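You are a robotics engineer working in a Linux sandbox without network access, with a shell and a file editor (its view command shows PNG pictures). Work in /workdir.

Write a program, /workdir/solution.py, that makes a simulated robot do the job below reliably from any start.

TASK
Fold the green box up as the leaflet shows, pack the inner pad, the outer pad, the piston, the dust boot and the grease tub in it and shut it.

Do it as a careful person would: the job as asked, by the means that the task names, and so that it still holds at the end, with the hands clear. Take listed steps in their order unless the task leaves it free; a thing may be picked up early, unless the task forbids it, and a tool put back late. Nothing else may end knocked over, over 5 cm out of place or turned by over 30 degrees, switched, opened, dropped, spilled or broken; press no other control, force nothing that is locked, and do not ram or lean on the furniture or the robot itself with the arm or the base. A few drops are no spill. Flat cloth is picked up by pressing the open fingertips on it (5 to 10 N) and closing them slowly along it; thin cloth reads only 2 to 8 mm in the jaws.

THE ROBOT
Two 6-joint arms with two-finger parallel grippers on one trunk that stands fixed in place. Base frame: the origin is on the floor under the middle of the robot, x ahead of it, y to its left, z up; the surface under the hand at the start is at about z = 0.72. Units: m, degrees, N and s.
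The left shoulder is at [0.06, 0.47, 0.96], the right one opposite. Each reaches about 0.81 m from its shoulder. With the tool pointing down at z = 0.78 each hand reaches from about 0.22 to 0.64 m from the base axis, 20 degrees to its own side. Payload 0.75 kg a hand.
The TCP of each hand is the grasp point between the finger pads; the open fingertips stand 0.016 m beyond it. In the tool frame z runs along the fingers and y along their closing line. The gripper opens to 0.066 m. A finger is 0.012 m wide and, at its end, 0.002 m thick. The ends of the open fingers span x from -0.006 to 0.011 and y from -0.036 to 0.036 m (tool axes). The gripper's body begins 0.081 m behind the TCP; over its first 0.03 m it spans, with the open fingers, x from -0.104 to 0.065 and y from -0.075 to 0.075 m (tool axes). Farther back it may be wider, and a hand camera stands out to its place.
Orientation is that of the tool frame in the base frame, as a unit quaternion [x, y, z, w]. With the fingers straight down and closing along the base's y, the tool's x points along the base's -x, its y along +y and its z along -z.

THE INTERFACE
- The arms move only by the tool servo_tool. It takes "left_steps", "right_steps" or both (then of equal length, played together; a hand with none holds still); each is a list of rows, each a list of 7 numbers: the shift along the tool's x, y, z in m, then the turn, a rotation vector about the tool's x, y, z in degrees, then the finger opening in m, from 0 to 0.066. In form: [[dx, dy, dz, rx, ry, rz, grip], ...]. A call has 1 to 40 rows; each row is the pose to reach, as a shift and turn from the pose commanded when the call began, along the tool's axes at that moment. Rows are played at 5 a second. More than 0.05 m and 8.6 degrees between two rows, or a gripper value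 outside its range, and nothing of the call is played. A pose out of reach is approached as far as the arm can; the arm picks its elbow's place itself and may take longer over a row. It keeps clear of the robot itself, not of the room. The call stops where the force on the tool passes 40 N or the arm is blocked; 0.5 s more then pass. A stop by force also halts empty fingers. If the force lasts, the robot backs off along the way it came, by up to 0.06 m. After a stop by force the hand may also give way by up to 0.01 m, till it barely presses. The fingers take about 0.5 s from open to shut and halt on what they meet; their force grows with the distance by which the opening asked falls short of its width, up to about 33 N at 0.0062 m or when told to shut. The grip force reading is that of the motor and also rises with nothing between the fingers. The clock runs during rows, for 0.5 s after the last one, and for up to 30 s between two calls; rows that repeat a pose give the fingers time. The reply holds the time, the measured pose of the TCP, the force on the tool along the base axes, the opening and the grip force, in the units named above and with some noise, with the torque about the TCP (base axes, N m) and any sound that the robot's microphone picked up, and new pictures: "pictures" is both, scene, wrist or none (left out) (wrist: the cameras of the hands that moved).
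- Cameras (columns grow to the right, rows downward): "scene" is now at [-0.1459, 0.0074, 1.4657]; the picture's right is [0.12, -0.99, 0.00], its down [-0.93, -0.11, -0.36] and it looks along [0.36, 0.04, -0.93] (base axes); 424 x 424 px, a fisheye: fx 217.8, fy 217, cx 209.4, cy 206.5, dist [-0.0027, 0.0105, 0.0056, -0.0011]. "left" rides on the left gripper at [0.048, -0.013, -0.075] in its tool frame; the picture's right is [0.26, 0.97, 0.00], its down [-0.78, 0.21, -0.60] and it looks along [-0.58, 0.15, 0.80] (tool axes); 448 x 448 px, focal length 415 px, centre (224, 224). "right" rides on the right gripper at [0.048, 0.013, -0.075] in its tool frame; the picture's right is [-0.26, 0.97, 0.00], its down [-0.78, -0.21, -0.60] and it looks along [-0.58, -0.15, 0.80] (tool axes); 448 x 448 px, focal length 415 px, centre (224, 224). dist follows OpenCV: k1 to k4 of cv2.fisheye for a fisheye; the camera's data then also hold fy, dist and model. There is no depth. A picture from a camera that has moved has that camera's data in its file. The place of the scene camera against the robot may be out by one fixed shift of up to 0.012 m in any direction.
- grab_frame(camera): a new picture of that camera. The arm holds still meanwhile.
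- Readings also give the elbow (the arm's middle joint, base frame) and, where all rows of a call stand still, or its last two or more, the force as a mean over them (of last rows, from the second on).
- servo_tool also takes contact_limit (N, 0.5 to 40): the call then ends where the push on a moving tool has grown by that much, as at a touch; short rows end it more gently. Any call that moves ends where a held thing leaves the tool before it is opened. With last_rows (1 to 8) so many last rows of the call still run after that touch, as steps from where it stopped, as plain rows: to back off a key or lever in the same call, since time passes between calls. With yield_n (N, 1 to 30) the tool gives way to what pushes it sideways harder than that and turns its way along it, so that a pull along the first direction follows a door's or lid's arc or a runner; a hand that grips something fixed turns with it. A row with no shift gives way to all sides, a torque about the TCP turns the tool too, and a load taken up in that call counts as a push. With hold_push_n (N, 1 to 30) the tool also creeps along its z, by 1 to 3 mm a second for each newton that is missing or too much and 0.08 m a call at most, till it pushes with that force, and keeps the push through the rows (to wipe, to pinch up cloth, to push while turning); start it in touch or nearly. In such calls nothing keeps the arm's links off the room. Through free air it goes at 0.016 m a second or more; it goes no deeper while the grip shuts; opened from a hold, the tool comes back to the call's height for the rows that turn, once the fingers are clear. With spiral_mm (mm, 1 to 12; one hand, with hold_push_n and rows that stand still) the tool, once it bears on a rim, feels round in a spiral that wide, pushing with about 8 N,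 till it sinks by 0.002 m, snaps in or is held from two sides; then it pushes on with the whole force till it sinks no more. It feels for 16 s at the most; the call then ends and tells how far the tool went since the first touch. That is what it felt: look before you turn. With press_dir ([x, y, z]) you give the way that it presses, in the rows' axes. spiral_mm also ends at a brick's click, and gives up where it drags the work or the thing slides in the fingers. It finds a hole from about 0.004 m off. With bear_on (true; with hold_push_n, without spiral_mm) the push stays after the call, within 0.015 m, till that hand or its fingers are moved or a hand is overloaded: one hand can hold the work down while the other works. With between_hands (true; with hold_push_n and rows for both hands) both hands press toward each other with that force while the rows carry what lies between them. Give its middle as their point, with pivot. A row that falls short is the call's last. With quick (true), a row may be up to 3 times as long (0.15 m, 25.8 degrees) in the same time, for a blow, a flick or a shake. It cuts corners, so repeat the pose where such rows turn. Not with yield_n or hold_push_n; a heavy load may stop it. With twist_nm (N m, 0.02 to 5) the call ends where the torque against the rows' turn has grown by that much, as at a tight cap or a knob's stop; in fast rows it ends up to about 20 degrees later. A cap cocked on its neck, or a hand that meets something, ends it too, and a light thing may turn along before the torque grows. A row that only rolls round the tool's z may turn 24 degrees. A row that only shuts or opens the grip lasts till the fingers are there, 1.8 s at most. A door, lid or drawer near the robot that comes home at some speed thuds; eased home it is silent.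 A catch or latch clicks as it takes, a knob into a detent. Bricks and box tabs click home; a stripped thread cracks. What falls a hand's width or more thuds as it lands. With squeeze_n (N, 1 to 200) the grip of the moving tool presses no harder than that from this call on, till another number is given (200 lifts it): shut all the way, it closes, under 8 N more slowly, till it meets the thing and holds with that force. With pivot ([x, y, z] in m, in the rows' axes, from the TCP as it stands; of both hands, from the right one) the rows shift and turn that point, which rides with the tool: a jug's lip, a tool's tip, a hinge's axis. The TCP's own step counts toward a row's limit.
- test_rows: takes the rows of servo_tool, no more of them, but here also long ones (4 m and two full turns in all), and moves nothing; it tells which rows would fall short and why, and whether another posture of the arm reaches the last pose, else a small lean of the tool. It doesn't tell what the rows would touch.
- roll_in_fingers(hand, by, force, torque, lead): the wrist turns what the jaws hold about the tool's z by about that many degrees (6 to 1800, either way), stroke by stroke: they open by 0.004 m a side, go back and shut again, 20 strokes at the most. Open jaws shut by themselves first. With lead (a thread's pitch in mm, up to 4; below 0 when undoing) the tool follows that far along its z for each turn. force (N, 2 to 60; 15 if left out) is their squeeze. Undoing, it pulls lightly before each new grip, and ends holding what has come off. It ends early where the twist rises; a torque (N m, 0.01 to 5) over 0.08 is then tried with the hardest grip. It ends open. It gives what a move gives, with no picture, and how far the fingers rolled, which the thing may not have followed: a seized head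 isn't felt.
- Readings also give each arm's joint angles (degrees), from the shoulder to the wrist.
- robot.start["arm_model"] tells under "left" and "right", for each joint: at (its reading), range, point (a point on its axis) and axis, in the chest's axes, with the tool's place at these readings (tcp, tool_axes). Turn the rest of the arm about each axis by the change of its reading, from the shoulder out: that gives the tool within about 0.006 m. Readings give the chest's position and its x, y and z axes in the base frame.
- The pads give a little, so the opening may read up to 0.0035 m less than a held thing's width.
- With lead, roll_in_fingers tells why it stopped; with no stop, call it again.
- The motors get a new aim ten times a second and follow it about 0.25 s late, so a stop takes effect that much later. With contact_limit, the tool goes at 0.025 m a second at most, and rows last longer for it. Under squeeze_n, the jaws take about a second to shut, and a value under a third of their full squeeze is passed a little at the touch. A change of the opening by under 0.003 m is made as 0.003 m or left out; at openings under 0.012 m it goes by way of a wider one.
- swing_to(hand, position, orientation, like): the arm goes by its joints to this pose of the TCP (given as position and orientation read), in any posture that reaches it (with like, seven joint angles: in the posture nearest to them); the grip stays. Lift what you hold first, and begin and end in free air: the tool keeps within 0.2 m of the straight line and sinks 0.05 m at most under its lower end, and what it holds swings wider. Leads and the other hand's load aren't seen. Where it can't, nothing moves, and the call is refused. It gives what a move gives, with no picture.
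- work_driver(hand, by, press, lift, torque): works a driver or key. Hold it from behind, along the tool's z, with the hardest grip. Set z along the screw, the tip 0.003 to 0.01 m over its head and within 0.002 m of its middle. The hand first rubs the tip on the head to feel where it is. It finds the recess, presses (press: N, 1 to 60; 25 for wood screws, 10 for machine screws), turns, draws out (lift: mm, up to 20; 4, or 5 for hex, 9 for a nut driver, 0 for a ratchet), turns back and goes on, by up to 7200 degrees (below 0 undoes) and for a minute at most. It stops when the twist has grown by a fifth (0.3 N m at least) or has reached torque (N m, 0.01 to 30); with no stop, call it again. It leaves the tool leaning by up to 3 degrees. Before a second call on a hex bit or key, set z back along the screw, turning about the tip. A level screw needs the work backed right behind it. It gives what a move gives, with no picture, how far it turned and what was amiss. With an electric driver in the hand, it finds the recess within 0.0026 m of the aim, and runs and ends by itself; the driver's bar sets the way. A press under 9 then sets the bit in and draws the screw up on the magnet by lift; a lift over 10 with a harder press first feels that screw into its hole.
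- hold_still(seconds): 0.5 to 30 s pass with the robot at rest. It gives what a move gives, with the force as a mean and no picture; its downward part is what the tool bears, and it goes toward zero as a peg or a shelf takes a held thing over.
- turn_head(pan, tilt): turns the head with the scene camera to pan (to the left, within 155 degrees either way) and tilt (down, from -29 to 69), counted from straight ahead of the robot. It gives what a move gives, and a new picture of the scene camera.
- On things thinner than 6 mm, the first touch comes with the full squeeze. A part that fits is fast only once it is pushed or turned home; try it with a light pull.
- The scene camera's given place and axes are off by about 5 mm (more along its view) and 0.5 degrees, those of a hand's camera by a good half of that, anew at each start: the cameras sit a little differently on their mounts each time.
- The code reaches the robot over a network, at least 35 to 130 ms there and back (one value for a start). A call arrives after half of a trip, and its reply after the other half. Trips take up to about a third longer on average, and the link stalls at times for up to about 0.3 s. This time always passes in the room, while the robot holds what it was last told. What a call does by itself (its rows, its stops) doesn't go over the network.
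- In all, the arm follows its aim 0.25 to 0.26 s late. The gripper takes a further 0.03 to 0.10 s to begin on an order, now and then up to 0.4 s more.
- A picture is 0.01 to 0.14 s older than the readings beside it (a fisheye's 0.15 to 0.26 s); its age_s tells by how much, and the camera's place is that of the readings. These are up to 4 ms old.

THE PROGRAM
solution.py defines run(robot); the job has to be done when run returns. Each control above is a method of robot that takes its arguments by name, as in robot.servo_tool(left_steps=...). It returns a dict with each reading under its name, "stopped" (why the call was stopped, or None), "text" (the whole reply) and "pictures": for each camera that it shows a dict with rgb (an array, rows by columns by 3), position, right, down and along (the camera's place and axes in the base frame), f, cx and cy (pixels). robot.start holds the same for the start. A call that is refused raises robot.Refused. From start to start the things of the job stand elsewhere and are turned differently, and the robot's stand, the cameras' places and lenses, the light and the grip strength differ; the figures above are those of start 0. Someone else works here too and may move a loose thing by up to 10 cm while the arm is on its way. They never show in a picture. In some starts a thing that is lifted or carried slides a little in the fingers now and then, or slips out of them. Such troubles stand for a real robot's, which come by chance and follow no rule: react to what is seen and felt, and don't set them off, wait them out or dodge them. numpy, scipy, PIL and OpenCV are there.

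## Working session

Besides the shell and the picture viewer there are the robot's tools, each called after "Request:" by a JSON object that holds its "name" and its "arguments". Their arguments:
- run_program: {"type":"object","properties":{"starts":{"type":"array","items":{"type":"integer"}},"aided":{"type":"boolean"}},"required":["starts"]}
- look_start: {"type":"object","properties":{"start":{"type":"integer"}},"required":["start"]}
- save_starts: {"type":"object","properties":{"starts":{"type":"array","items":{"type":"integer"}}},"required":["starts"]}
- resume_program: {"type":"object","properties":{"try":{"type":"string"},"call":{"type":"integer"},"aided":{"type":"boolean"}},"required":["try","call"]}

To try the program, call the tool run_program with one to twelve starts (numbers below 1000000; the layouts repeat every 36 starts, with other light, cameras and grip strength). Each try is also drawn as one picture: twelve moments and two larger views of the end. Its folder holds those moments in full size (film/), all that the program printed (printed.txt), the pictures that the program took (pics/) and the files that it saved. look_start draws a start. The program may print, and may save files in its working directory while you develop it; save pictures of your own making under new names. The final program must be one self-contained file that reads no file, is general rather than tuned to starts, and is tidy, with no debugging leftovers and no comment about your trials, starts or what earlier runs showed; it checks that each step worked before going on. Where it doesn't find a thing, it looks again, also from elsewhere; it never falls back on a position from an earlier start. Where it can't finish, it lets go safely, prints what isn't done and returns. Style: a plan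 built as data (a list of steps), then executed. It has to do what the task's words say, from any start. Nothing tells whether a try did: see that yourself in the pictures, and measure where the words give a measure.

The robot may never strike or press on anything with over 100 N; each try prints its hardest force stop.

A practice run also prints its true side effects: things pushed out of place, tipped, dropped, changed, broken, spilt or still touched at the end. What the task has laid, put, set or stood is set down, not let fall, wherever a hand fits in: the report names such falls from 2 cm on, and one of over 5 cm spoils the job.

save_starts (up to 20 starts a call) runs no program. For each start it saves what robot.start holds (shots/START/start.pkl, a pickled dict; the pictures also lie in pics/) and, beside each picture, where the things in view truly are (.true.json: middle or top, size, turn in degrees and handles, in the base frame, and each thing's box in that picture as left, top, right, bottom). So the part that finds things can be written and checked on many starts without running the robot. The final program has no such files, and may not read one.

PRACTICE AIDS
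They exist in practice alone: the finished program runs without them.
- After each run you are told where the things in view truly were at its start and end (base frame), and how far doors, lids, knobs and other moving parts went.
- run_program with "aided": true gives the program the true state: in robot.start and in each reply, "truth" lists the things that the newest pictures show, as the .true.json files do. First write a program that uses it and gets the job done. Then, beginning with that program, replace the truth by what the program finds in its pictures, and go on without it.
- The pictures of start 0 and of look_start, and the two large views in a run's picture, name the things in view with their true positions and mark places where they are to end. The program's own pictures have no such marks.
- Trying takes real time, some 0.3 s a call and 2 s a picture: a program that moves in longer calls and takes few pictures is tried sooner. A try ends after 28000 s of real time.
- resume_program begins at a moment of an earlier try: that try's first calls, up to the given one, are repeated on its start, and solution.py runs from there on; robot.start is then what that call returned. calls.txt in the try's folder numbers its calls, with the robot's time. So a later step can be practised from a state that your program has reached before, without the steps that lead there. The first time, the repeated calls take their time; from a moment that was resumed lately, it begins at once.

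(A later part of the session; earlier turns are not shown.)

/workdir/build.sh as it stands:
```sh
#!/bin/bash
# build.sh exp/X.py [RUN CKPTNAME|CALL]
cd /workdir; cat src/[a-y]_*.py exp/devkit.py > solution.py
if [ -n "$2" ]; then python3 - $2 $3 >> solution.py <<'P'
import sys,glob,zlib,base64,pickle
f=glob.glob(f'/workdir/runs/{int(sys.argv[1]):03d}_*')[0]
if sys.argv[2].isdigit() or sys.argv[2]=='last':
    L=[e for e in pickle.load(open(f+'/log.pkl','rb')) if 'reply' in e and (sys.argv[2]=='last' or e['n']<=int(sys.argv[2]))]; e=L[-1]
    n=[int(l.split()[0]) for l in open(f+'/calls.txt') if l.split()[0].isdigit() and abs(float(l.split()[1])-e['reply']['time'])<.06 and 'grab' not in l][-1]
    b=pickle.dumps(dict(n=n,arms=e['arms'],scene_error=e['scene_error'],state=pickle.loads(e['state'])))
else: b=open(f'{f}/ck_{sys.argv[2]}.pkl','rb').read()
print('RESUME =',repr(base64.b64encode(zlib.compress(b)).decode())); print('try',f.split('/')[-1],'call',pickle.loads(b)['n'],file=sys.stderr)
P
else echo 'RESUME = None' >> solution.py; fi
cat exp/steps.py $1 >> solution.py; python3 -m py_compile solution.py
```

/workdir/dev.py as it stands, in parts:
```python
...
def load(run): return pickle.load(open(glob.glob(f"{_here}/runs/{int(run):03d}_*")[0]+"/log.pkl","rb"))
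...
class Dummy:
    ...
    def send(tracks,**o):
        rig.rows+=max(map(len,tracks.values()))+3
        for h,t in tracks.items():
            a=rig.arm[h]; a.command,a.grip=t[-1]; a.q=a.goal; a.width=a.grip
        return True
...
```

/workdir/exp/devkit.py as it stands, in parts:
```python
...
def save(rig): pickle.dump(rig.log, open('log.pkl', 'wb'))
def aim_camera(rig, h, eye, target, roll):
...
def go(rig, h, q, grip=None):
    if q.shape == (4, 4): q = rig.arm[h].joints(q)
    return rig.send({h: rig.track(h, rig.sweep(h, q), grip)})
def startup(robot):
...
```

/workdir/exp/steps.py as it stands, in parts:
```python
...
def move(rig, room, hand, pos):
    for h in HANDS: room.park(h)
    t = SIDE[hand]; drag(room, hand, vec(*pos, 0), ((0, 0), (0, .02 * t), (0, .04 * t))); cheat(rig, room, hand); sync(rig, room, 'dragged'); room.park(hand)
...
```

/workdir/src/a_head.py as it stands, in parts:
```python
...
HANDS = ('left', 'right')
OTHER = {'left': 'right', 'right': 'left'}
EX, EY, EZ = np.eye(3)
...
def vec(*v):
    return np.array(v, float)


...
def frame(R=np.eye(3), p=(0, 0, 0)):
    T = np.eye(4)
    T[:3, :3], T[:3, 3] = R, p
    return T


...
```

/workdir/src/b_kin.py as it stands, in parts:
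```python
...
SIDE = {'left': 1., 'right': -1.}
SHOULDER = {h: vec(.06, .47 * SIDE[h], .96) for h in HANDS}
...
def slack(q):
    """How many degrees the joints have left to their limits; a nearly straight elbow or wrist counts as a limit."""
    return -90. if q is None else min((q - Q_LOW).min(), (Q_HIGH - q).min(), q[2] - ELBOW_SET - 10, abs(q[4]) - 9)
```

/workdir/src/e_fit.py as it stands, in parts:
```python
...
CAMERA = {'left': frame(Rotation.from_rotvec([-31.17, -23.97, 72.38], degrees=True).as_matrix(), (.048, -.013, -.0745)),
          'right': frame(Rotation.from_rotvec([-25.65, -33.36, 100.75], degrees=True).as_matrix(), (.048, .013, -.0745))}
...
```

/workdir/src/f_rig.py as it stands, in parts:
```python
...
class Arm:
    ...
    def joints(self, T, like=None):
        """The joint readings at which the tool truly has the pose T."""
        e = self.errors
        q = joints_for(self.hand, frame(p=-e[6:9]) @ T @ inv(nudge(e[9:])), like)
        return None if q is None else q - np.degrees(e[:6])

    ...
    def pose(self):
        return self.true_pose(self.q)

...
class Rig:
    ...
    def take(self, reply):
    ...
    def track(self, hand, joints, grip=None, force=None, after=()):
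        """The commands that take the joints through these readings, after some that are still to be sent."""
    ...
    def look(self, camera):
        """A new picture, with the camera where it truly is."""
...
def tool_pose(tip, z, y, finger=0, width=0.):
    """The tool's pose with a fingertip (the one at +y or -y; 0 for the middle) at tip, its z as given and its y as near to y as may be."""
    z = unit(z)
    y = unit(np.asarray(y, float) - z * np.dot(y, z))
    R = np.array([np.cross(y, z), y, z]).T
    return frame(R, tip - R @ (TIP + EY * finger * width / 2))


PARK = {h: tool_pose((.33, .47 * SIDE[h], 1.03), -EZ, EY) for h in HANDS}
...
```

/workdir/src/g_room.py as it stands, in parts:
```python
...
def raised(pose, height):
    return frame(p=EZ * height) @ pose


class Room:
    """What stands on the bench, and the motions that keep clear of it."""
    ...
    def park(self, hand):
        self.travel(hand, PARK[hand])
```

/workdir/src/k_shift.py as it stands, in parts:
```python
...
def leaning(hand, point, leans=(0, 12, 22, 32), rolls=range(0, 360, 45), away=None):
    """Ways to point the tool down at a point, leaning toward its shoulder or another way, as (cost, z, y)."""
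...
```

```bash
cd /workdir && cat exp/devkit.py exp/steps.py dev.py src/k_shift.py
```

```text
import pickle, base64, zlib
class Counted:
    def __init__(s, robot, n=0): s.r, s.n, s.start, s.Refused = robot, n, robot.start, robot.Refused
    def __getattr__(s, k):
        f = getattr(s.r, k)
        def g(*a, **kw):
            s.n += 1
            return f(*a, **kw)
        return g
def ckpt(rig, state, name):
    pickle.dump(dict(n=rig.robot.n, arms={h: vars(a) for h, a in rig.arm.items()}, scene_error=rig.scene_error, state=state), open(f'ck_{name}.pkl', 'wb'))
    print('CKPT', name, 'call', rig.robot.n)
def restore(robot):
    d = pickle.loads(zlib.decompress(base64.b64decode(RESUME)))
    rig = Rig(Counted(robot, d['n']))
    for h, a in rig.arm.items(): vars(a).update(d['arms'][h])
    rig.scene_error = d['scene_error']; rig.state = d['state']
    return rig, d['state']
SHORT = {'left side': 'sideL', 'right side': 'sideR', 'front wall': 'front', 'wall top': 'top', 'inner wall': 'inner', 'back wall': 'back', 'lid': 'lid', 'lid flap': 'flap',
         'left front ear': 'fearL', 'right front ear': 'fearR', 'left back ear': 'bearL', 'right back ear': 'bearR', 'left lid wing': 'wingL', 'right lid wing': 'wingR'}
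def truth_of(truth):
    A, B = {}, None
    for t in truth or []:
        if 'now' in t and t['name'][10:] in SHORT: A[SHORT[t['name'][10:]]] = t['now']
        if t['name'] == 'green box': B = t
    return A, B
SHOWN = {}
def say(rig, tag, hand=None, box=None):
    A, B = truth_of(rig.reply.get('truth'))
    s = f'{rig.robot.n} {tag:10s}'
    if hand:
        a = rig.arm[hand]; tip = apply(inv(box) @ a.pose, TIP) * 1000; aim = apply(inv(box) @ a.aim, TIP) * 1000
        s += ' tip %.0f %.0f %.1f miss %.1f %.1f %.1f' % (*tip, *(tip - aim)) + ' F %.0f %.0f %.0f' % tuple(box[:3, :3].T @ a.force) + ' w %.1f g %.0f' % (a.width * 1000, rig.reply[hand + '_grasp_force'])
    s += " | " + " ".join(f"{k} {v:.1f}" for k, v in sorted(A.items()) if abs(v - SHOWN.get(k, 0)) > .45); SHOWN.update({k: v for k, v in A.items() if abs(v - SHOWN.get(k, 0)) > .45})
    if B: s += ' | %.0f %.0f %.0f y%.0f t%.0f' % (*np.array(B['centre']) * 1000, B['yaw'], B['tilt'])
    for k in rig.reply:
        if 'sound' in k or 'hear' in k or k != 'text' and 'click' in str(rig.reply[k])[:200]: s += f' {k}={rig.reply[k]}'
    print(s)
def save(rig): pickle.dump(rig.log, open('log.pkl', 'wb'))
def aim_camera(rig, h, eye, target, roll):
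    best = None
    for a in range(0, 360, 6):
        z = unit(np.asarray(target) - eye); y = turn(z, a) @ unit(np.cross(z, (.3, .5, .81)))
        T = frame(np.array([np.cross(y, z), y, z]).T, eye) @ inv(CAMERA[h]); q = rig.arm[h].joints(T)
        if slack(q) < 3 or q[4] < 12: continue
        c = abs(q[5] - roll) + .5 * abs(q[3])
        if best is None or c < best[0]: best = (c, q)
def go(rig, h, q, grip=None):
    if q.shape == (4, 4): q = rig.arm[h].joints(q)
    return rig.send({h: rig.track(h, rig.sweep(h, q), grip)})
def startup(robot):
    rig = Rig(Counted(robot))
    for h in HANDS: rig.swing(h, PARK[h])
    rig.take(rig.robot.turn_head(pan=10, tilt=58)); scene = View(rig.reply['pictures']['scene'])
    B, m = find_blank(scene, TABLE); B = Fit([scene], B, box_spread=(.02, 5), camera_spread=(1e-4, .01)).pose
    views = []
    for h, spec in (('left', (((-.06, .16, .27), (0, .1), -70), ((0, .1, .3), (0, 0), 0), ((-.05, .12, .28), (0, .05), 80))),
                    ('right', (((-.02, -.2, .26), (0, -.03), -60), ((-.14, -.2, .22), (0, -.03), 0), ((-.1, -.16, .27), (0, 0), 70)))):
        for eye, tgt, roll in spec:
            q = aim_camera(rig, h, apply(B, eye), apply(B, (*tgt, 0)), roll)
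            if q is None: print('no view', h, eye); continue
            go(rig, h, q); rig.send({h: rig.track(h, [q])}); views.append(rig.look(h))
        go(rig, h, PARK[h])
    box, n = calibrate(rig, views, scene, B)
    return rig, box
def refit(rig, B, h='left', angles={}, loose={}):
    v = rig.look(h); f = Fit([v], B, angles, loose, box_spread=(.006, 3.), camera_spread=(.0005, .1), reaches=(20, 12, 8, 5, 3, 3))
    return f.pose
def lab(robot, B=None):
    rig, st = restore(robot); room = Room(rig)
    if isinstance(st, dict): room.box, room.angles = st['box'], dict(st['angles'])
    else: room.box = st
    room.things['leaflet'] = block(np.eye(4), (.64, -.15, .72), (.85, .3, .985))
    return rig, room
def sync(rig, room, tag='', hand=None):
    A, B = truth_of(rig.reply.get('truth')); room.angles.update(A)
    rig.state = dict(box=room.box, angles=dict(room.angles)); rig.log[[i for i, e in enumerate(rig.log) if 'reply' in e][-1]]['state'] = pickle.dumps(rig.state)
    say(rig, tag, hand, room.box)
def relook(rig, room, h):
    v = rig.look(h); f = Fit([v], room.box, room.angles, {k: 1.5 for k, a in room.angles.items() if a > 3}, box_spread=(.006, 3.), camera_spread=(.0005, .1), reaches=(20, 12, 8, 5, 3, 3))
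    D = inv(room.box) @ f.pose; print('   relook', (D[:2, 3] * 1000).round(1), round(yaw_of(D), 1), f.count, round(f.share, 2))
    room.box = frame(turn(EZ, yaw_of(f.pose)), (*f.pose[:2, 3], TABLE))
def truth_pose(truth, angles):
    A, B = truth_of(truth); F = panel_frames({**angles, **A}); a, b = [], []
    for t in truth or []:
        n = 'floor' if t['name'] == 'green box' else SHORT.get(t['name'][10:]) if 'now' in t else None
        if n and n[:4] != 'wing':
            o = PANELS[n][3]; a.append(apply(F[n], (*(o.min(0) + o.max(0)) / 2, CARD / 2))[:2]); b.append(t['centre'][:2])
    if len(a) < 3: return None
    a, b = np.array(a), np.array(b); u, v = a - a.mean(0), b - b.mean(0)
    R = turn(EZ, np.degrees(np.arctan2((u[:, 0] * v[:, 1] - u[:, 1] * v[:, 0]).sum(), (u * v).sum())))
    return frame(R, (*(b.mean(0) - R[:2, :2] @ a.mean(0)), TABLE))
GAUGE = frame(turn(EZ, -4.24), (.41655, .02093, 0)) @ inv(frame(turn(EZ, -3.88), (.4187, .0202, 0)))
def cheat(rig, room, cam='scene'):
    if cam: rig.look(cam); truth = rig.log[-1]['truth']
    else: truth = rig.reply.get('truth')
    room.angles.update(truth_of(truth)[0]); T = truth_pose(truth, room.angles)
    if T is not None: room.box = GAUGE @ T
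def fold(rig, room, h, name, alongs, goal, linger, least):
    for k in range(3):
        if room.angles.get(name, 0) < 8:
            lift_edge(room, h, name, alongs); a = room.angles[name]; cheat(rig, room, h); sync(rig, room, 'lifted'); room.angles[name] = a
        take_over(room, h, name, alongs, goal, linger); cheat(rig, room, h); sync(rig, room, 'SET')
        if room.angles.get(name, 0) >= least: return
    raise Trouble('no crease')
def move(rig, room, hand, pos):
    for h in HANDS: room.park(h)
    t = SIDE[hand]; drag(room, hand, vec(*pos, 0), ((0, 0), (0, .02 * t), (0, .04 * t))); cheat(rig, room, hand); sync(rig, room, 'dragged'); room.park(hand)
def free(room, holder): room.park(OTHER[holder]); let_go(room, holder); room.park(holder)
def ear(rig, room, holder, name):
    s, t = (-1 if name[-1] == 'L' else 1), SIDE[holder]
    room.angles['side' + name[-1]] = 84
    hold(room, holder, 'floor', [(s * .1045, t * y) for y in (.055, .04, .028, .015)], t * EY, [ear_options(room, name)], backing=True)
    fold_ear(room, OTHER[holder], name); cheat(rig, room, OTHER[holder]); sync(rig, room, 'SET'); free(room, holder); cheat(rig, room); sync(rig, room, 'free')
def upright(rig, room, holder, name):
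    t = SIDE[holder]; hold(room, holder, 'floor', [(0, .04 * t), (0, 0)], t * EY, [upright_options(room, name)])
    set_upright(room, OTHER[holder], name); cheat(rig, room, OTHER[holder]); sync(rig, room, 'SET'); free(room, holder); cheat(rig, room); sync(rig, room, 'free')

def crease(rig, room, holder, panel, spots, away, name, alongs, goal, linger, least):
    hold(room, holder, panel, spots, away, [lift_options(room, name, alongs), arc_options(room, name, alongs, goal)])
    fold(rig, room, OTHER[holder], name, alongs, goal, linger, least)
import glob,os,sys,pickle,json
_here=os.path.dirname(os.path.abspath(__file__))
for _f in sorted(glob.glob(_here+'/src/[a-y]_*.py')): exec(compile(open(_f).read(),_f,'exec'))
np.set_printoptions(precision=3,suppress=True,linewidth=170)
def load(run): return pickle.load(open(glob.glob(f"{_here}/runs/{int(run):03d}_*")[0]+"/log.pkl","rb"))
def sheet(ims,cols,path='v/a.png',scale=1.):
    ims=[cv2.resize(i,None,fx=scale,fy=scale,interpolation=cv2.INTER_CUBIC if scale>1 else cv2.INTER_AREA) for i in ims]
    H=max(i.shape[0] for i in ims); W=max(i.shape[1] for i in ims); rows=-(-len(ims)//cols)
    g=np.zeros((H*rows,W*cols,3),np.uint8)
    for k,i in enumerate(ims): g[k//cols*H:k//cols*H+i.shape[0],k%cols*W:k%cols*W+i.shape[1]]=i
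    cv2.imwrite(path,g[...,::-1])
def gam(i,g=.6): return (255*(i/255.)**g).astype(np.uint8)
def draw(view,C,B,angles={},scale=1):
    im=cv2.resize(gam(np.clip(view.rgb,0,255),.75),None,fx=scale,fy=scale,interpolation=cv2.INTER_CUBIC)
    panel,P,uv,n,beyond=visible_rim(view,inv(C)@B,panel_frames(angles))
    for (u,v),b in zip((uv+.5)*scale-.5,beyond): cv2.circle(im,(int(round(u)),int(round(v))),1 if scale>1.9 else 0,(255,0,255) if b<0 else (255,255,0),-1)
    return im
def view_of(e):
    v=View(e['pic'],e['pose']); v.hidden=np.unpackbits(e['hidden'])[:v.light.size].reshape(v.light.shape).astype(np.float32); v.hand=e['snap']; v.q=e['q']; return v
def arm_of(e,h):
    a=Arm(h); vars(a).update(e['arms'][h]); return a
def box_of(e):
    s=pickle.loads(e['state']); return s['box'] if isinstance(s,dict) else s
def tips(run,h,lo=0,hi=999):
    for e in load(run):
        if 'reply' in e and lo<=e['n']<=hi and e['state'] and box_of(e) is not None:
            a=arm_of(e,h); B=box_of(e); T=inv(B)@a.pose
            print(e['n'],*[(apply(T,TIP+EY*s*a.width/2)*1000).round(1) for s in (-1,1)],'z',T[:3,2].round(2),'F',(B[:3,:3].T@a.force).round(),'g',e['reply'][h+'_grasp_force'],'w',round(a.width*1000,1),'ask',round(a.grip*1000,1))
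class Dummy:
    """A robot that does as told, for dry runs."""
    Refused=Exception
    def __init__(s): s.start=load(21)[0]['reply']
def dry(run,n):
    e=[e for e in load(run) if 'reply' in e and e['n']<=n][-1]
    rig=Rig.__new__(Rig); rig.arm={h:arm_of(e,h) for h in HANDS}; rig.log=[]; rig.carrying=False; rig.reply=e['reply']; rig.rows=0
    def send(tracks,**o):
        rig.rows+=max(map(len,tracks.values()))+3
        for h,t in tracks.items():
            a=rig.arm[h]; a.command,a.grip=t[-1]; a.q=a.goal; a.width=a.grip
        return True
    rig.send=send; rig.look=lambda c:None; rig.wait=lambda s:setattr(rig,"rows",rig.rows+5*s); room=Room(rig); st=pickle.loads(e['state']); room.box,room.angles=st['box'],dict(st['angles'])
    room.things['leaflet'] = block(np.eye(4), (.64, -.15, .72), (.85, .3, .985))
    return rig,room
def sync(*a): pass
def cheat(*a): pass
def dryrun(path,run,n):
    import time
    g=dict(globals()); rig,room=dry(run,n); t=time.time()
    g.update(lab=lambda r:(rig,room),cheat=lambda *a:None,save=lambda r:None); exec(open("exp/steps.py").read()+open(path).read(),g); g['run'](None)
    print('dry: %.0f s of motion, %.1f s cpu'%(rig.rows/5,time.time()-t)); return rig,room
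def scan(path,run,n,poses):
    import io,contextlib,re
    for x,y,yaw in poses:
        g=dict(globals()); rig,room=dry(run,n); room.box=frame(turn(EZ,yaw),(x,y,TABLE))
        for h,a in rig.arm.items(): a.q=a.goal=a.joints(PARK[h]); a.command=PARK[h]
        g.update(lab=lambda r:(rig,room),cheat=lambda *a:None,save=lambda r:None); exec(open("exp/steps.py").read()+open(path).read(),g); o=io.StringIO()
        with contextlib.redirect_stdout(o): g['run'](None)
        t=o.getvalue(); c=[float(v) for v in re.findall(r'cost (\S+)',t)]
        print(x,y,yaw,'sum %.1f'%sum(c),' '.join('%.1f'%v for v in c),*re.findall('TROUBLE.*',t))
def fresh(box,angles):
    rig,room=dry(25,53); room.box=frame(turn(EZ,box[2]),(box[0],box[1],TABLE)); room.angles=dict(angles)
    for h,a in rig.arm.items(): a.q=a.goal=a.joints(PARK[h]); a.command=PARK[h]; a.grip=a.width=0.
    return rig,room
def trial(box,angles,f):
    import io,contextlib,re
    rig,room=fresh(box,angles); o=io.StringIO()
    with contextlib.redirect_stdout(o):
        try: f(room)
        except Trouble as e: print('TROUBLE',e)
    t=o.getvalue(); return '  -  ' if 'TROUBLE' in t else '%5.1f'%sum(map(float,re.findall(r'cost (\S+)',t)))
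def table(title,angles,fs,xs=(.36,.38,.40,.42),ys=(-.02,.02,.06,.1,.14,.18),yaw=0):
    print(title,'yaw',yaw,'| y',ys)
    for x in xs: print(x,' | '.join(''.join(trial((x,y,yaw),angles,f) for y in ys) for f in fs))
def why(room,hand,stroke,touch):
    arm,other=room.rig.arm[hand],room.rig.arm[OTHER[hand]]; js=[None]
    for w in stroke: js.append(arm.joints(w.pose,js[-1]))
    js=js[1:]; s=[slack(q) for q in js]; k=int(np.argmin(s)); out='slack %.0f@%d %s'%(s[k],k,None if js[k] is None else js[k].round())
    others=arm_balls(other,other.q,other.width); G={}
    for k,(q,w) in enumerate(zip(js,stroke)):
        if q is None: continue
        b=arm_balls(arm,q,w.width)
        g=dict(deck=distances(b,[DECK])-RADII,things=distances(b,list(room.things.values()))-RADII,other=(np.linalg.norm(b[:,None]-others,axis=2)-RADII).min(1)-.004-RADII,
               body=(distances(b,[BENCH]+room.panels())-RADII)[~ON_FINGER],fing=(distances(b,room.panels(touch))-RADII)[ON_FINGER])
        for n,v in g.items(): G[n]=min(G.get(n,(9,0)),(v.min(),k))
    return out+' '+' '.join('%s %.0f@%d'%(n,v*1000,k) for n,(v,k) in G.items() if v<.012)
# ---------------------------------------------------------------- holding and shifting the box with shut fingertips

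def leaning(hand, point, leans=(0, 12, 22, 32), rolls=range(0, 360, 45), away=None):
    """Ways to point the tool down at a point, leaning toward its shoulder or another way, as (cost, z, y)."""
    away = unit((SHOULDER[hand] - point) * (1, 1, 0)) if away is None else away
    for lean in leans:
        R = turn(np.cross(EZ, away), lean)
        for roll in rolls:
            yield lean / 30, R @ -EZ, R @ turn(EZ, roll) @ away


def shift_blank(room, goal, press=9.):
    """Slides the blank to a pose, with a fingertip of each hand on it."""
    rig, start = room.rig, room.box
    spots = {'left': [(x, y) for y in (.17, .1, .04) for x in (0, .075, -.075)], 'right': [(x, y) for y in (-.15, -.1, -.04) for x in (0, .075, -.075)]}
    strokes, chosen = {}, {}
    for hand in HANDS:
        options = []
        for k, spot in enumerate(spots[hand]):
            points = [apply(T, (*spot, CARD)) for T in (start, blend(start, goal, .5), goal)]
            for cost, z, y in leaning(hand, points[1]):
                stroke = [Way(tool_pose(p, z, y), 0.) for p in (points[0] + EZ * .06, *points, points[2] + EZ * .06)]
                options.append((cost + .4 * (k // 3) + abs(spot[0]) * 3, stroke))
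        stroke = room.choose(hand, options, NAMES)[1]
        if stroke is None:
            raise Trouble(f'the {hand} hand cannot reach the blank')
        print(hand, apply(inv(start) @ stroke[1].pose, TIP).round(3), stroke[1].pose[:3, 2].round(2), room.note)  # DEV
        room.travel(hand, stroke[0].pose, 0.)
        strokes[hand] = stroke
    spots = {h: apply(inv(start) @ s[1].pose, TIP) for h, s in strokes.items()}
    count = int(max(np.linalg.norm(apply(goal, p) - apply(start, p)) for p in spots.values()) / .01) + 2
    tracks = {}
    for hand, spot in spots.items():
        arm, R = rig.arm[hand], strokes[hand][0].pose[:3, :3]
        drag = .6 * press * unit(apply(goal, spot) - apply(start, spot) + 1e-6)
        rows = [(0, height, 0, 0) for height in (.04, .02, .01, .005, 0)] + [(0, 0, 1, 0)] * 2
        rows += [(s, 0, 1, 1) for s in np.linspace(0, 1, count)] + [(1, 0, 1, 1), (1, 0, 1, 0), (1, 0, .4, 0), (1, .01, 0, 0), (1, .035, 0, 0), (1, .06, 0, 0)]
        joints = [arm.goal]
        for s, height, _, _ in rows:
            joints.append(arm.joints(frame(R, apply(blend(start, goal, s), spot) + EZ * height - R @ TIP), joints[-1]))
        tracks[hand] = rig.track(hand, joints[1:], 0., [drag * along - EZ * press * down for _, _, down, along in rows])
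    rig.send(tracks)
    room.box = goal


def finger_end(depth):
    """The corners of the last stretch of the finger at +y, from its tip."""
    return np.array([(x, y, -up) for up in (0, depth) for x in (-.0049 - .364 * up, .0046 + .25 * up) for y in (.1 * up, .002 + .425 * up)])


def hold_options(room, hand, spots, away, force=17., backing=False, lean=24):
    """Ways to press a flat panel down at one of some spots, with the tool leaning away from the other hand's work.
    With backing, the spot is the foot of a side wall, and the fingers stand where they keep that wall from leaning in."""
    options, away = [], room.box[:3, :3] @ unit(away)
    for k, spot in enumerate(spots):
        point = apply(room.box, (*spot, CARD))
        for cost, z, y in leaning(hand, point, (lean, lean + 7, lean - 7, lean + 14), range(0, 360, 90 if backing else 45), away):
            down = over = tool_pose(point, z, y)
            if backing:
                outward = np.sign(spot[0]) * room.box[:3, 0]
                shut = np.vstack([finger_end(.046 / -z[2]) * (1, s, 1) for s in (1, -1)])
                down = frame(p=-outward * (shut @ down[:3, :3].T @ outward).max()) @ down
                over = frame(p=-outward * .018) @ down
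            options.append((.3 * k + abs(cost - lean / 30) + .6 * abs(np.dot(down[:3, 0], away)),
                            [Way(raised(over, .07), 0.), Way(raised(over, .025), 0.), Way(raised(down, .008), 0., step=.012), Way(down, 0., step=.004),
                             Way(down, 0., -EZ * force, wait=1)]))
    return options


def hold(room, hand, panel, spots, away, work=None, **how):
    options, held = hold_options(room, hand, spots, away, **how), (panel, 'sideL', 'sideR') if how.get('backing') else (panel,)
    if work:
        cost, stroke = room.pair(hand, options, held, work)
        if stroke is None:
            raise Trouble('no way for both hands')
        options = [(0, stroke)]
        print('pair cost %.2f' % cost)  # DEV
    stroke = room.best(hand, options, held, panel)
    room.travel(hand, stroke[0].pose, 0.)
    room.rig.follow(hand, stroke[1:])


def let_go(room, hand):
    arm = room.rig.arm[hand]
    room.rig.follow(hand, [Way(arm.aim, arm.grip), Way(raised(arm.aim, .01), arm.grip, step=.006), Way(raised(arm.aim, .07), arm.grip)])


def drag(room, hand, goal, spots=((0, 0),), force=14.):
    """Slides the box without turning it, by a fingertip on its floor."""
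    way, options = (goal - room.box[:3, 3]) * (1, 1, 0), []
    for k, spot in enumerate(spots):
        point = apply(room.box, (*spot, CARD))
        for cost, z, y in leaning(hand, point):
            down, there = (tool_pose(p, z, y) for p in (point, point + way))
            options.append((.3 * k + cost, [Way(raised(down, .08), 0.), Way(raised(down, .012), 0.), Way(down, 0., step=.004), Way(down, 0., -EZ * force, wait=1),
                                            Way(there, 0., force * (.6 * unit(way) - EZ), .01, wait=1), Way(there, 0., -force * EZ, wait=1)]))
    stroke = room.best(hand, options, NAMES, 'floor')
    room.travel(hand, stroke[0].pose, 0.)
    room.rig.follow(hand, stroke[1:])
    room.box = frame(p=way) @ room.box
    let_go(room, hand)
```

```bash
cd /workdir && cat src/b_kin.py && ls shots/34 shots/34/pics && python3 - <<'E'
import json,glob
d=json.load(open(glob.glob('/workdir/shots/34/pics/*scene.true.json')[0]))
print(type(d))
for t in (d if isinstance(d,list) else d['things']):
    if not t['name'].startswith('green box'): print(t)
E
```

```text
# ---------------------------------------------------------------- the arms' geometry

UPPER, ELBOW_SET, FORE, HAND = np.hypot(.3, .06), np.degrees(np.arctan2(.06, .3)), .3, .2
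Q_LOW, Q_HIGH = vec(-175, -104, 2, -175, -105, -175), vec(175, 70, 178, 175, 126, 175)
SIDE = {'left': 1., 'right': -1.}
SHOULDER = {h: vec(.06, .47 * SIDE[h], .96) for h in HANDS}
MIRROR = np.diag([1., -1., 1.])


def links(hand, q):
    """The tool's pose, and a point and the axis of each joint, at the joint angles q (degrees)."""
    s = SIDE[hand]
    A = turn(EZ, -s * q[0])
    elbow = SHOULDER[hand] + A @ turn(EY, q[1] + ELBOW_SET) @ EZ * UPPER
    B = A @ turn(EY, q[1] + q[2] - 90)
    wrist = elbow + B[:, 0] * FORE
    C = B @ turn(EX, -s * q[3]) @ turn(EY, q[4])
    T = frame(C @ turn(EX, -s * q[5]) @ turn(EY, 90), wrist + C[:, 0] * HAND)
    points = np.array([SHOULDER[hand], SHOULDER[hand], elbow, wrist, wrist, wrist])
    axes = np.array([-s * EZ, A[:, 1], A[:, 1], -s * B[:, 0], C[:, 1], -s * C[:, 0]])
    return T, points, axes


def jacobian(hand, q):
    """Shift and turn of the TCP for each radian of each joint."""
    T, points, axes = links(hand, q)
    return np.vstack([np.cross(axes, T[:3, 3] - points).T, axes.T])


def joints_for(hand, T, like=None):
    """The joint angles that give the tool pose T (elbow up), or None if the wrist cannot get there."""
    s = SIDE[hand]
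    w = T[:3, 3] - T[:3, 2] * HAND - SHOULDER[hand]
    d = np.linalg.norm(w)
    if not .05 < d < UPPER + FORE - 1e-4:
        return None
    q0 = -s * np.degrees(np.arctan2(w[1], w[0]))
    rise = np.degrees(np.arcsin(w[2] / d))
    q1 = 90 - rise - np.degrees(np.arccos((UPPER ** 2 + d * d - FORE ** 2) / (2 * UPPER * d))) - ELBOW_SET
    q2 = 180 + ELBOW_SET - np.degrees(np.arccos((UPPER ** 2 + FORE ** 2 - d * d) / (2 * UPPER * FORE)))
    M = (turn(EZ, -s * q0) @ turn(EY, q1 + q2 - 90)).T @ T[:3, :3] @ turn(EY, -90)
    a, b, c = np.degrees([np.arctan2(M[1, 0], -M[2, 0]), np.arccos(np.clip(M[0, 0], -1, 1)), np.arctan2(M[0, 1], M[0, 2])])
    both = [vec(q0, q1, q2, -s * a, b, -s * c), vec(q0, q1, q2, wrap(180 - s * a), -b, wrap(180 - s * c))]
    return both[0] if like is None else min(both, key=lambda q: np.abs(q - like).sum())


def slack(q):
    """How many degrees the joints have left to their limits; a nearly straight elbow or wrist counts as a limit."""
    return -90. if q is None else min((q - Q_LOW).min(), (Q_HIGH - q).min(), q[2] - ELBOW_SET - 10, abs(q[4]) - 9)


shots/34:
pics
start.pkl

shots/34/pics:
000_left.json
000_left.png
000_left.true.json
000_right.json
000_right.png
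000_right.true.json
000_scene.json
000_scene.png
000_scene.true.json
<class 'dict'>
{'name': 'inner pad', 'centre': [0.285, -0.14, 0.728], 'size': [0.088, 0.042, 0.016], 'yaw': -55.0, 'tilt': 0, 'foot_top_z': [0.72, 0.736], 'box': [194, 175, 211, 192]}
{'name': 'outer pad', 'centre': [0.587, -0.21, 0.728], 'size': [0.088, 0.042, 0.016], 'yaw': -152.0, 'tilt': 0, 'foot_top_z': [0.72, 0.736], 'box': [188, 123, 203, 134]}
{'name': 'piston', 'centre': [0.32, -0.273, 0.733], 'size': [0.034, 0.034, 0.026], 'yaw': 165.0, 'tilt': 0, 'foot_top_z': [0.72, 0.746], 'box': [226, 162, 235, 172]}
{'name': 'dust boot', 'centre': [0.4, -0.21, 0.728], 'size': [0.044, 0.042, 0.016], 'yaw': -4.0, 'tilt': 0, 'foot_top_z': [0.72, 0.736], 'box': [204, 153, 214, 162]}
{'name': 'grease tub', 'centre': [0.615, -0.116, 0.732], 'size': [0.036, 0.036, 0.024], 'yaw': -122.0, 'tilt': 0, 'foot_top_z': [0.72, 0.744], 'box': [172, 125, 179, 133]}
```

```bash
cd /workdir && cat > /tmp/parts.py <<'E'
import sys; sys.path.insert(0,'/workdir')
from dev import *
P=['inner pad','outer pad','piston','dust boot','grease tub']
for s in range(36):
    T={}
    for f in glob.glob(f'shots/{s}/pics/*.true.json'):
        d=json.load(open(f))
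        for t in d['things'] if 'things' in d else [v for v in d.values() if isinstance(v,list)][0]: T[t['name']]=t
    b=T['green box']
    out=f"{s:2d} box {b['centre'][0]:.2f} {b['centre'][1]:5.2f} {b['yaw']:4.0f} |"
    for n in P:
        if n in T:
            c=T[n]['centre']; dd={h:np.hypot(c[0]-.06,c[1]-.47*SIDE[h]) for h in HANDS}; h=min(dd,key=dd.get)
            out+=f" {c[0]:.2f},{c[1]:5.2f} {h[0]}{dd[h]:.2f}"
        else: out+='   ---            '
    print(out)
print([k for k in T if not k.startswith('green')], d.keys())
E
python3 /tmp/parts.py
```

```text
 0 box 0.38  0.18   -1 | 0.49,-0.06 r0.59 0.58,-0.13 r0.62 0.51,-0.17 r0.54 0.36,-0.13 r0.45 0.39,-0.05 r0.53
 1 box 0.31  0.14    7 | 0.31,-0.09 r0.45 0.41,-0.19 r0.45 0.25,-0.19 r0.34 0.42,-0.11 r0.51 0.56,-0.16 r0.58
 2 box 0.31  0.18   51 | 0.48,-0.07 r0.58 0.61, 0.07 l0.68 0.59,-0.08 r0.66 0.52,-0.15 r0.56 0.53, 0.03 l0.64
 3 box 0.46  0.10   -3 | 0.35,-0.16 r0.42 0.47,-0.20 r0.49 0.34,-0.24 r0.36 0.55,-0.17 r0.58 0.63,-0.19 r0.64
 4 box 0.43  0.20   11 | 0.52,-0.11 r0.58 0.32,-0.06 r0.48 0.25,-0.16 r0.36 0.35,-0.13 r0.45 0.48,-0.04 r0.60
 5 box 0.43  0.16    2 | 0.31,-0.03 r0.51 0.42,-0.05 r0.56 0.25,-0.17 r0.35 0.39,-0.13 r0.48 0.60,-0.17 r0.62
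 6 box 0.41  0.10  -24 | 0.45,-0.16 r0.50 0.67,-0.18 r0.67 0.26,-0.13 r0.40 0.46,-0.24 r0.46 0.33,-0.20 r0.38
 7 box 0.31  0.11  -12 | 0.23,-0.13 r0.38 0.34,-0.13 r0.44 0.53,-0.19 r0.55 0.54,-0.09 r0.61 0.49, 0.01 l0.63
 8 box 0.38  0.15  -15 | 0.30,-0.07 r0.46 0.43,-0.07 r0.55 0.29,-0.17 r0.38 0.50,-0.16 r0.54 0.54, 0.01 l0.66
 9 box 0.37  0.20  -15 | 0.37,-0.10 r0.48 0.52,-0.18 r0.55 0.29,-0.12 r0.42 0.56, 0.10 l0.62 0.55,-0.06 r0.64
10 box 0.35  0.17   -6 | 0.26,-0.06 r0.46 0.44,-0.10 r0.53 0.27,-0.14 r0.39 0.57,-0.07 r0.65 0.33,-0.14 r0.43
11 box 0.39  0.07  -15 | 0.28,-0.19 r0.35 0.39,-0.16 r0.45 0.55,-0.10 r0.61 0.39,-0.25 r0.40 0.54,-0.23 r0.54
12 box 0.43  0.17   20 | 0.41,-0.15 r0.48 0.34,-0.20 r0.39 0.27,-0.22 r0.32 0.51,-0.09 r0.59 0.57,-0.18 r0.59
13 box 0.35  0.21   12 | 0.60,-0.14 r0.63 0.45,-0.07 r0.56 0.29,-0.06 r0.47 0.35,-0.14 r0.44 0.56, 0.07 l0.64
14 box 0.34  0.21   23 | 0.29,-0.04 r0.49 0.27,-0.14 r0.39 0.38,-0.10 r0.49 0.52,-0.15 r0.56 0.51,-0.05 r0.62
15 box 0.38  0.16  -31 | 0.57,-0.02 r0.68 0.57,-0.12 r0.61 0.49,-0.10 r0.56 0.37,-0.13 r0.46 0.26,-0.03 r0.48
16 box 0.40  0.16   23 | 0.33,-0.07 r0.48 0.55,-0.14 r0.60 0.27,-0.08 r0.44 0.46,-0.08 r0.56 0.56,-0.03 r0.67
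17 box 0.43  0.11   -3 | 0.27,-0.05 r0.47 0.42,-0.13 r0.49 0.25,-0.16 r0.36 0.59,-0.19 r0.60 0.51,-0.15 r0.55
18 box 0.35  0.16  -32 | 0.53,-0.20 r0.54 0.38,-0.07 r0.52 0.31,-0.17 r0.39 0.48,-0.07 r0.58 0.52, 0.03 l0.63
19 box 0.41  0.17   25 | 0.25,-0.07 r0.44 0.55,-0.15 r0.59 0.33,-0.10 r0.45 0.45,-0.14 r0.51 0.24,-0.15 r0.37
20 box 0.33  0.24  -18 | 0.44,-0.14 r0.51 0.30,-0.08 r0.46 0.57,-0.11 r0.63 0.29,-0.15 r0.39 0.44,-0.04 r0.57
21 box 0.32  0.21   55 | 0.43,-0.10 r0.52 0.47, 0.03 l0.61 0.34,-0.03 r0.53 0.63, 0.19 l0.63 0.65, 0.11 l0.69
22 box 0.38  0.10   22 | 0.27,-0.11 r0.42 0.44,-0.17 r0.49 0.26,-0.22 r0.32 0.52,-0.09 r0.59 0.32,-0.20 r0.38
23 box 0.39  0.08  -11 | 0.35,-0.14 r0.44 0.54,-0.21 r0.55 0.44,-0.22 r0.45 0.59, 0.07 l0.67 0.43,-0.16 r0.48
24 box 0.40  0.22   28 | 0.34,-0.04 r0.51 0.49,-0.07 r0.59 0.28,-0.11 r0.42 0.60,-0.10 r0.65 0.53,-0.20 r0.54
25 box 0.35  0.18  -13 | 0.55,-0.05 r0.64 0.40,-0.11 r0.49 0.32,-0.20 r0.38 0.28,-0.11 r0.42 0.53,-0.16 r0.56
26 box 0.41  0.07   20 | 0.28,-0.20 r0.35 0.42,-0.19 r0.46 0.60,-0.17 r0.62 0.52,-0.15 r0.56 0.59,-0.07 r0.66
27 box 0.45  0.22    2 | 0.36,-0.07 r0.50 0.57,-0.07 r0.65 0.32,-0.16 r0.40 0.56,-0.20 r0.57 0.46,-0.04 r0.59
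28 box 0.43  0.17   21 | 0.35,-0.08 r0.49 0.27,-0.03 r0.49 0.58,-0.15 r0.61 0.40,-0.17 r0.45 0.44,-0.11 r0.53
29 box 0.34  0.19    8 | 0.24,-0.11 r0.40 0.59,-0.04 r0.69 0.31,-0.11 r0.44 0.50,-0.02 r0.63 0.26,-0.01 r0.50
30 box 0.42  0.16  -20 | 0.29,-0.03 r0.50 0.46,-0.07 r0.57 0.32,-0.13 r0.43 0.50,-0.19 r0.53 0.58,-0.06 r0.66
31 box 0.31  0.17   26 | 0.52,-0.07 r0.61 0.61, 0.10 l0.66 0.45,-0.09 r0.55 0.54, 0.02 l0.66 0.59,-0.03 r0.68
32 box 0.38  0.18   -8 | 0.31,-0.05 r0.49 0.42,-0.03 r0.57 0.41,-0.13 r0.49 0.55,-0.12 r0.60 0.56,-0.03 r0.66
33 box 0.46  0.23   27 | 0.28,-0.06 r0.47 0.62,-0.12 r0.66 0.31,-0.14 r0.41 0.49,-0.06 r0.59 0.41,-0.03 r0.56
34 box 0.42  0.02   -4 | 0.28,-0.14 r0.40 0.59,-0.21 r0.59 0.32,-0.27 r0.33 0.40,-0.21 r0.43 0.61,-0.12 r0.66
35 box 0.36  0.15   -2 | 0.29,-0.09 r0.45 0.40,-0.20 r0.43 0.27,-0.21 r0.33 0.52,-0.15 r0.56 0.56, 0.08 l0.64
['inner pad', 'outer pad', 'piston', 'dust boot', 'grease tub'] dict_keys(['time_s', 'things'])
```

View /workdir/start0/pics/000_scene.png

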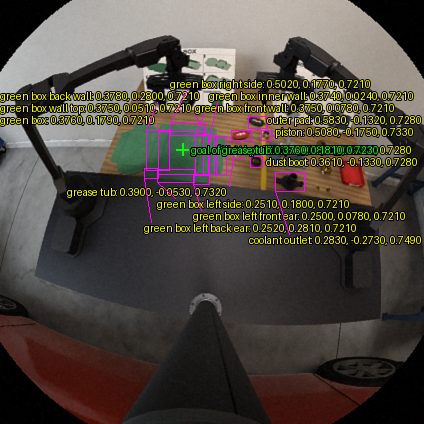

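```bash
cd /workdir && cat > exp/survey.py <<'E'
PARTS = ['inner pad', 'outer pad', 'piston', 'dust boot', 'grease tub']
def run(robot):
    rig = None
    try:
        rig, box = startup(robot); room = Room(rig); room.box = box; rig.state = dict(box=box, angles={})
        things = {}
        for pan, tilt in ((10, 58), (-30, 52)):
            rig.take(rig.robot.turn_head(pan=pan, tilt=tilt)); rig.look('scene')
            things.update({t['name']: t for t in rig.log[-1]['truth']})
        for h, eye, tgt in (('right', (.36, -.22, 1.08), (.5, -.1, .72)), ('right', (.4, -.1, 1.08), (.33, -.14, .72)), ('right', (.4, -.3, 1.08), (.33, -.42, .72)),
                            ('right', (.38, -.45, 1.08), (.53, -.38, .72)), ('left', (.4, .2, 1.08), (.56, .08, .72))):
            q = aim_camera(rig, h, vec(*eye), vec(*tgt), 0)
            if q is None: print('no view', h, eye); continue
            if h == 'left': go(rig, 'right', PARK['right'])
            go(rig, h, q); rig.send({h: rig.track(h, [q])}); rig.look(h)
        go(rig, 'left', PARK['left'])
        for n in PARTS:
            p = vec(*things[n]['centre']); h = min(HANDS, key=lambda h: np.linalg.norm(SHOULDER[h] - p))
            best = None
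            for cost, z, y in leaning(h, p, rolls=(90, 270)):
                T = tool_pose(p - EZ * .005, z, y); C = T @ CAMERA[h]
                L = frame(p=p - C[:3, 2] * .21 - C[:3, 3]) @ T
                if min(slack(rig.arm[h].joints(X)) for X in (T, L)) > 4:
                    c = cost + abs(rig.arm[h].joints(L)[5]) / 200
                    if best is None or c < best[0]: best = (c, L)
            if best is None: print('no look', n); continue
            if rig.arm[OTHER[h]].pose[2, 3] < 1.: room.park(OTHER[h])
            go(rig, h, raised(best[1], .03)); rig.move(h, best[1]); rig.look(h); rig.log[-1]['part'] = n
        for h in HANDS: go(rig, h, raised(rig.arm[h].aim, .05)); go(rig, h, PARK[h])
        print('time', rig.reply['time'])
    except Exception as e:
        import traceback; traceback.print_exc()
    if rig: save(rig)
E
./build.sh exp/survey.py
```

```text
(no output)
```

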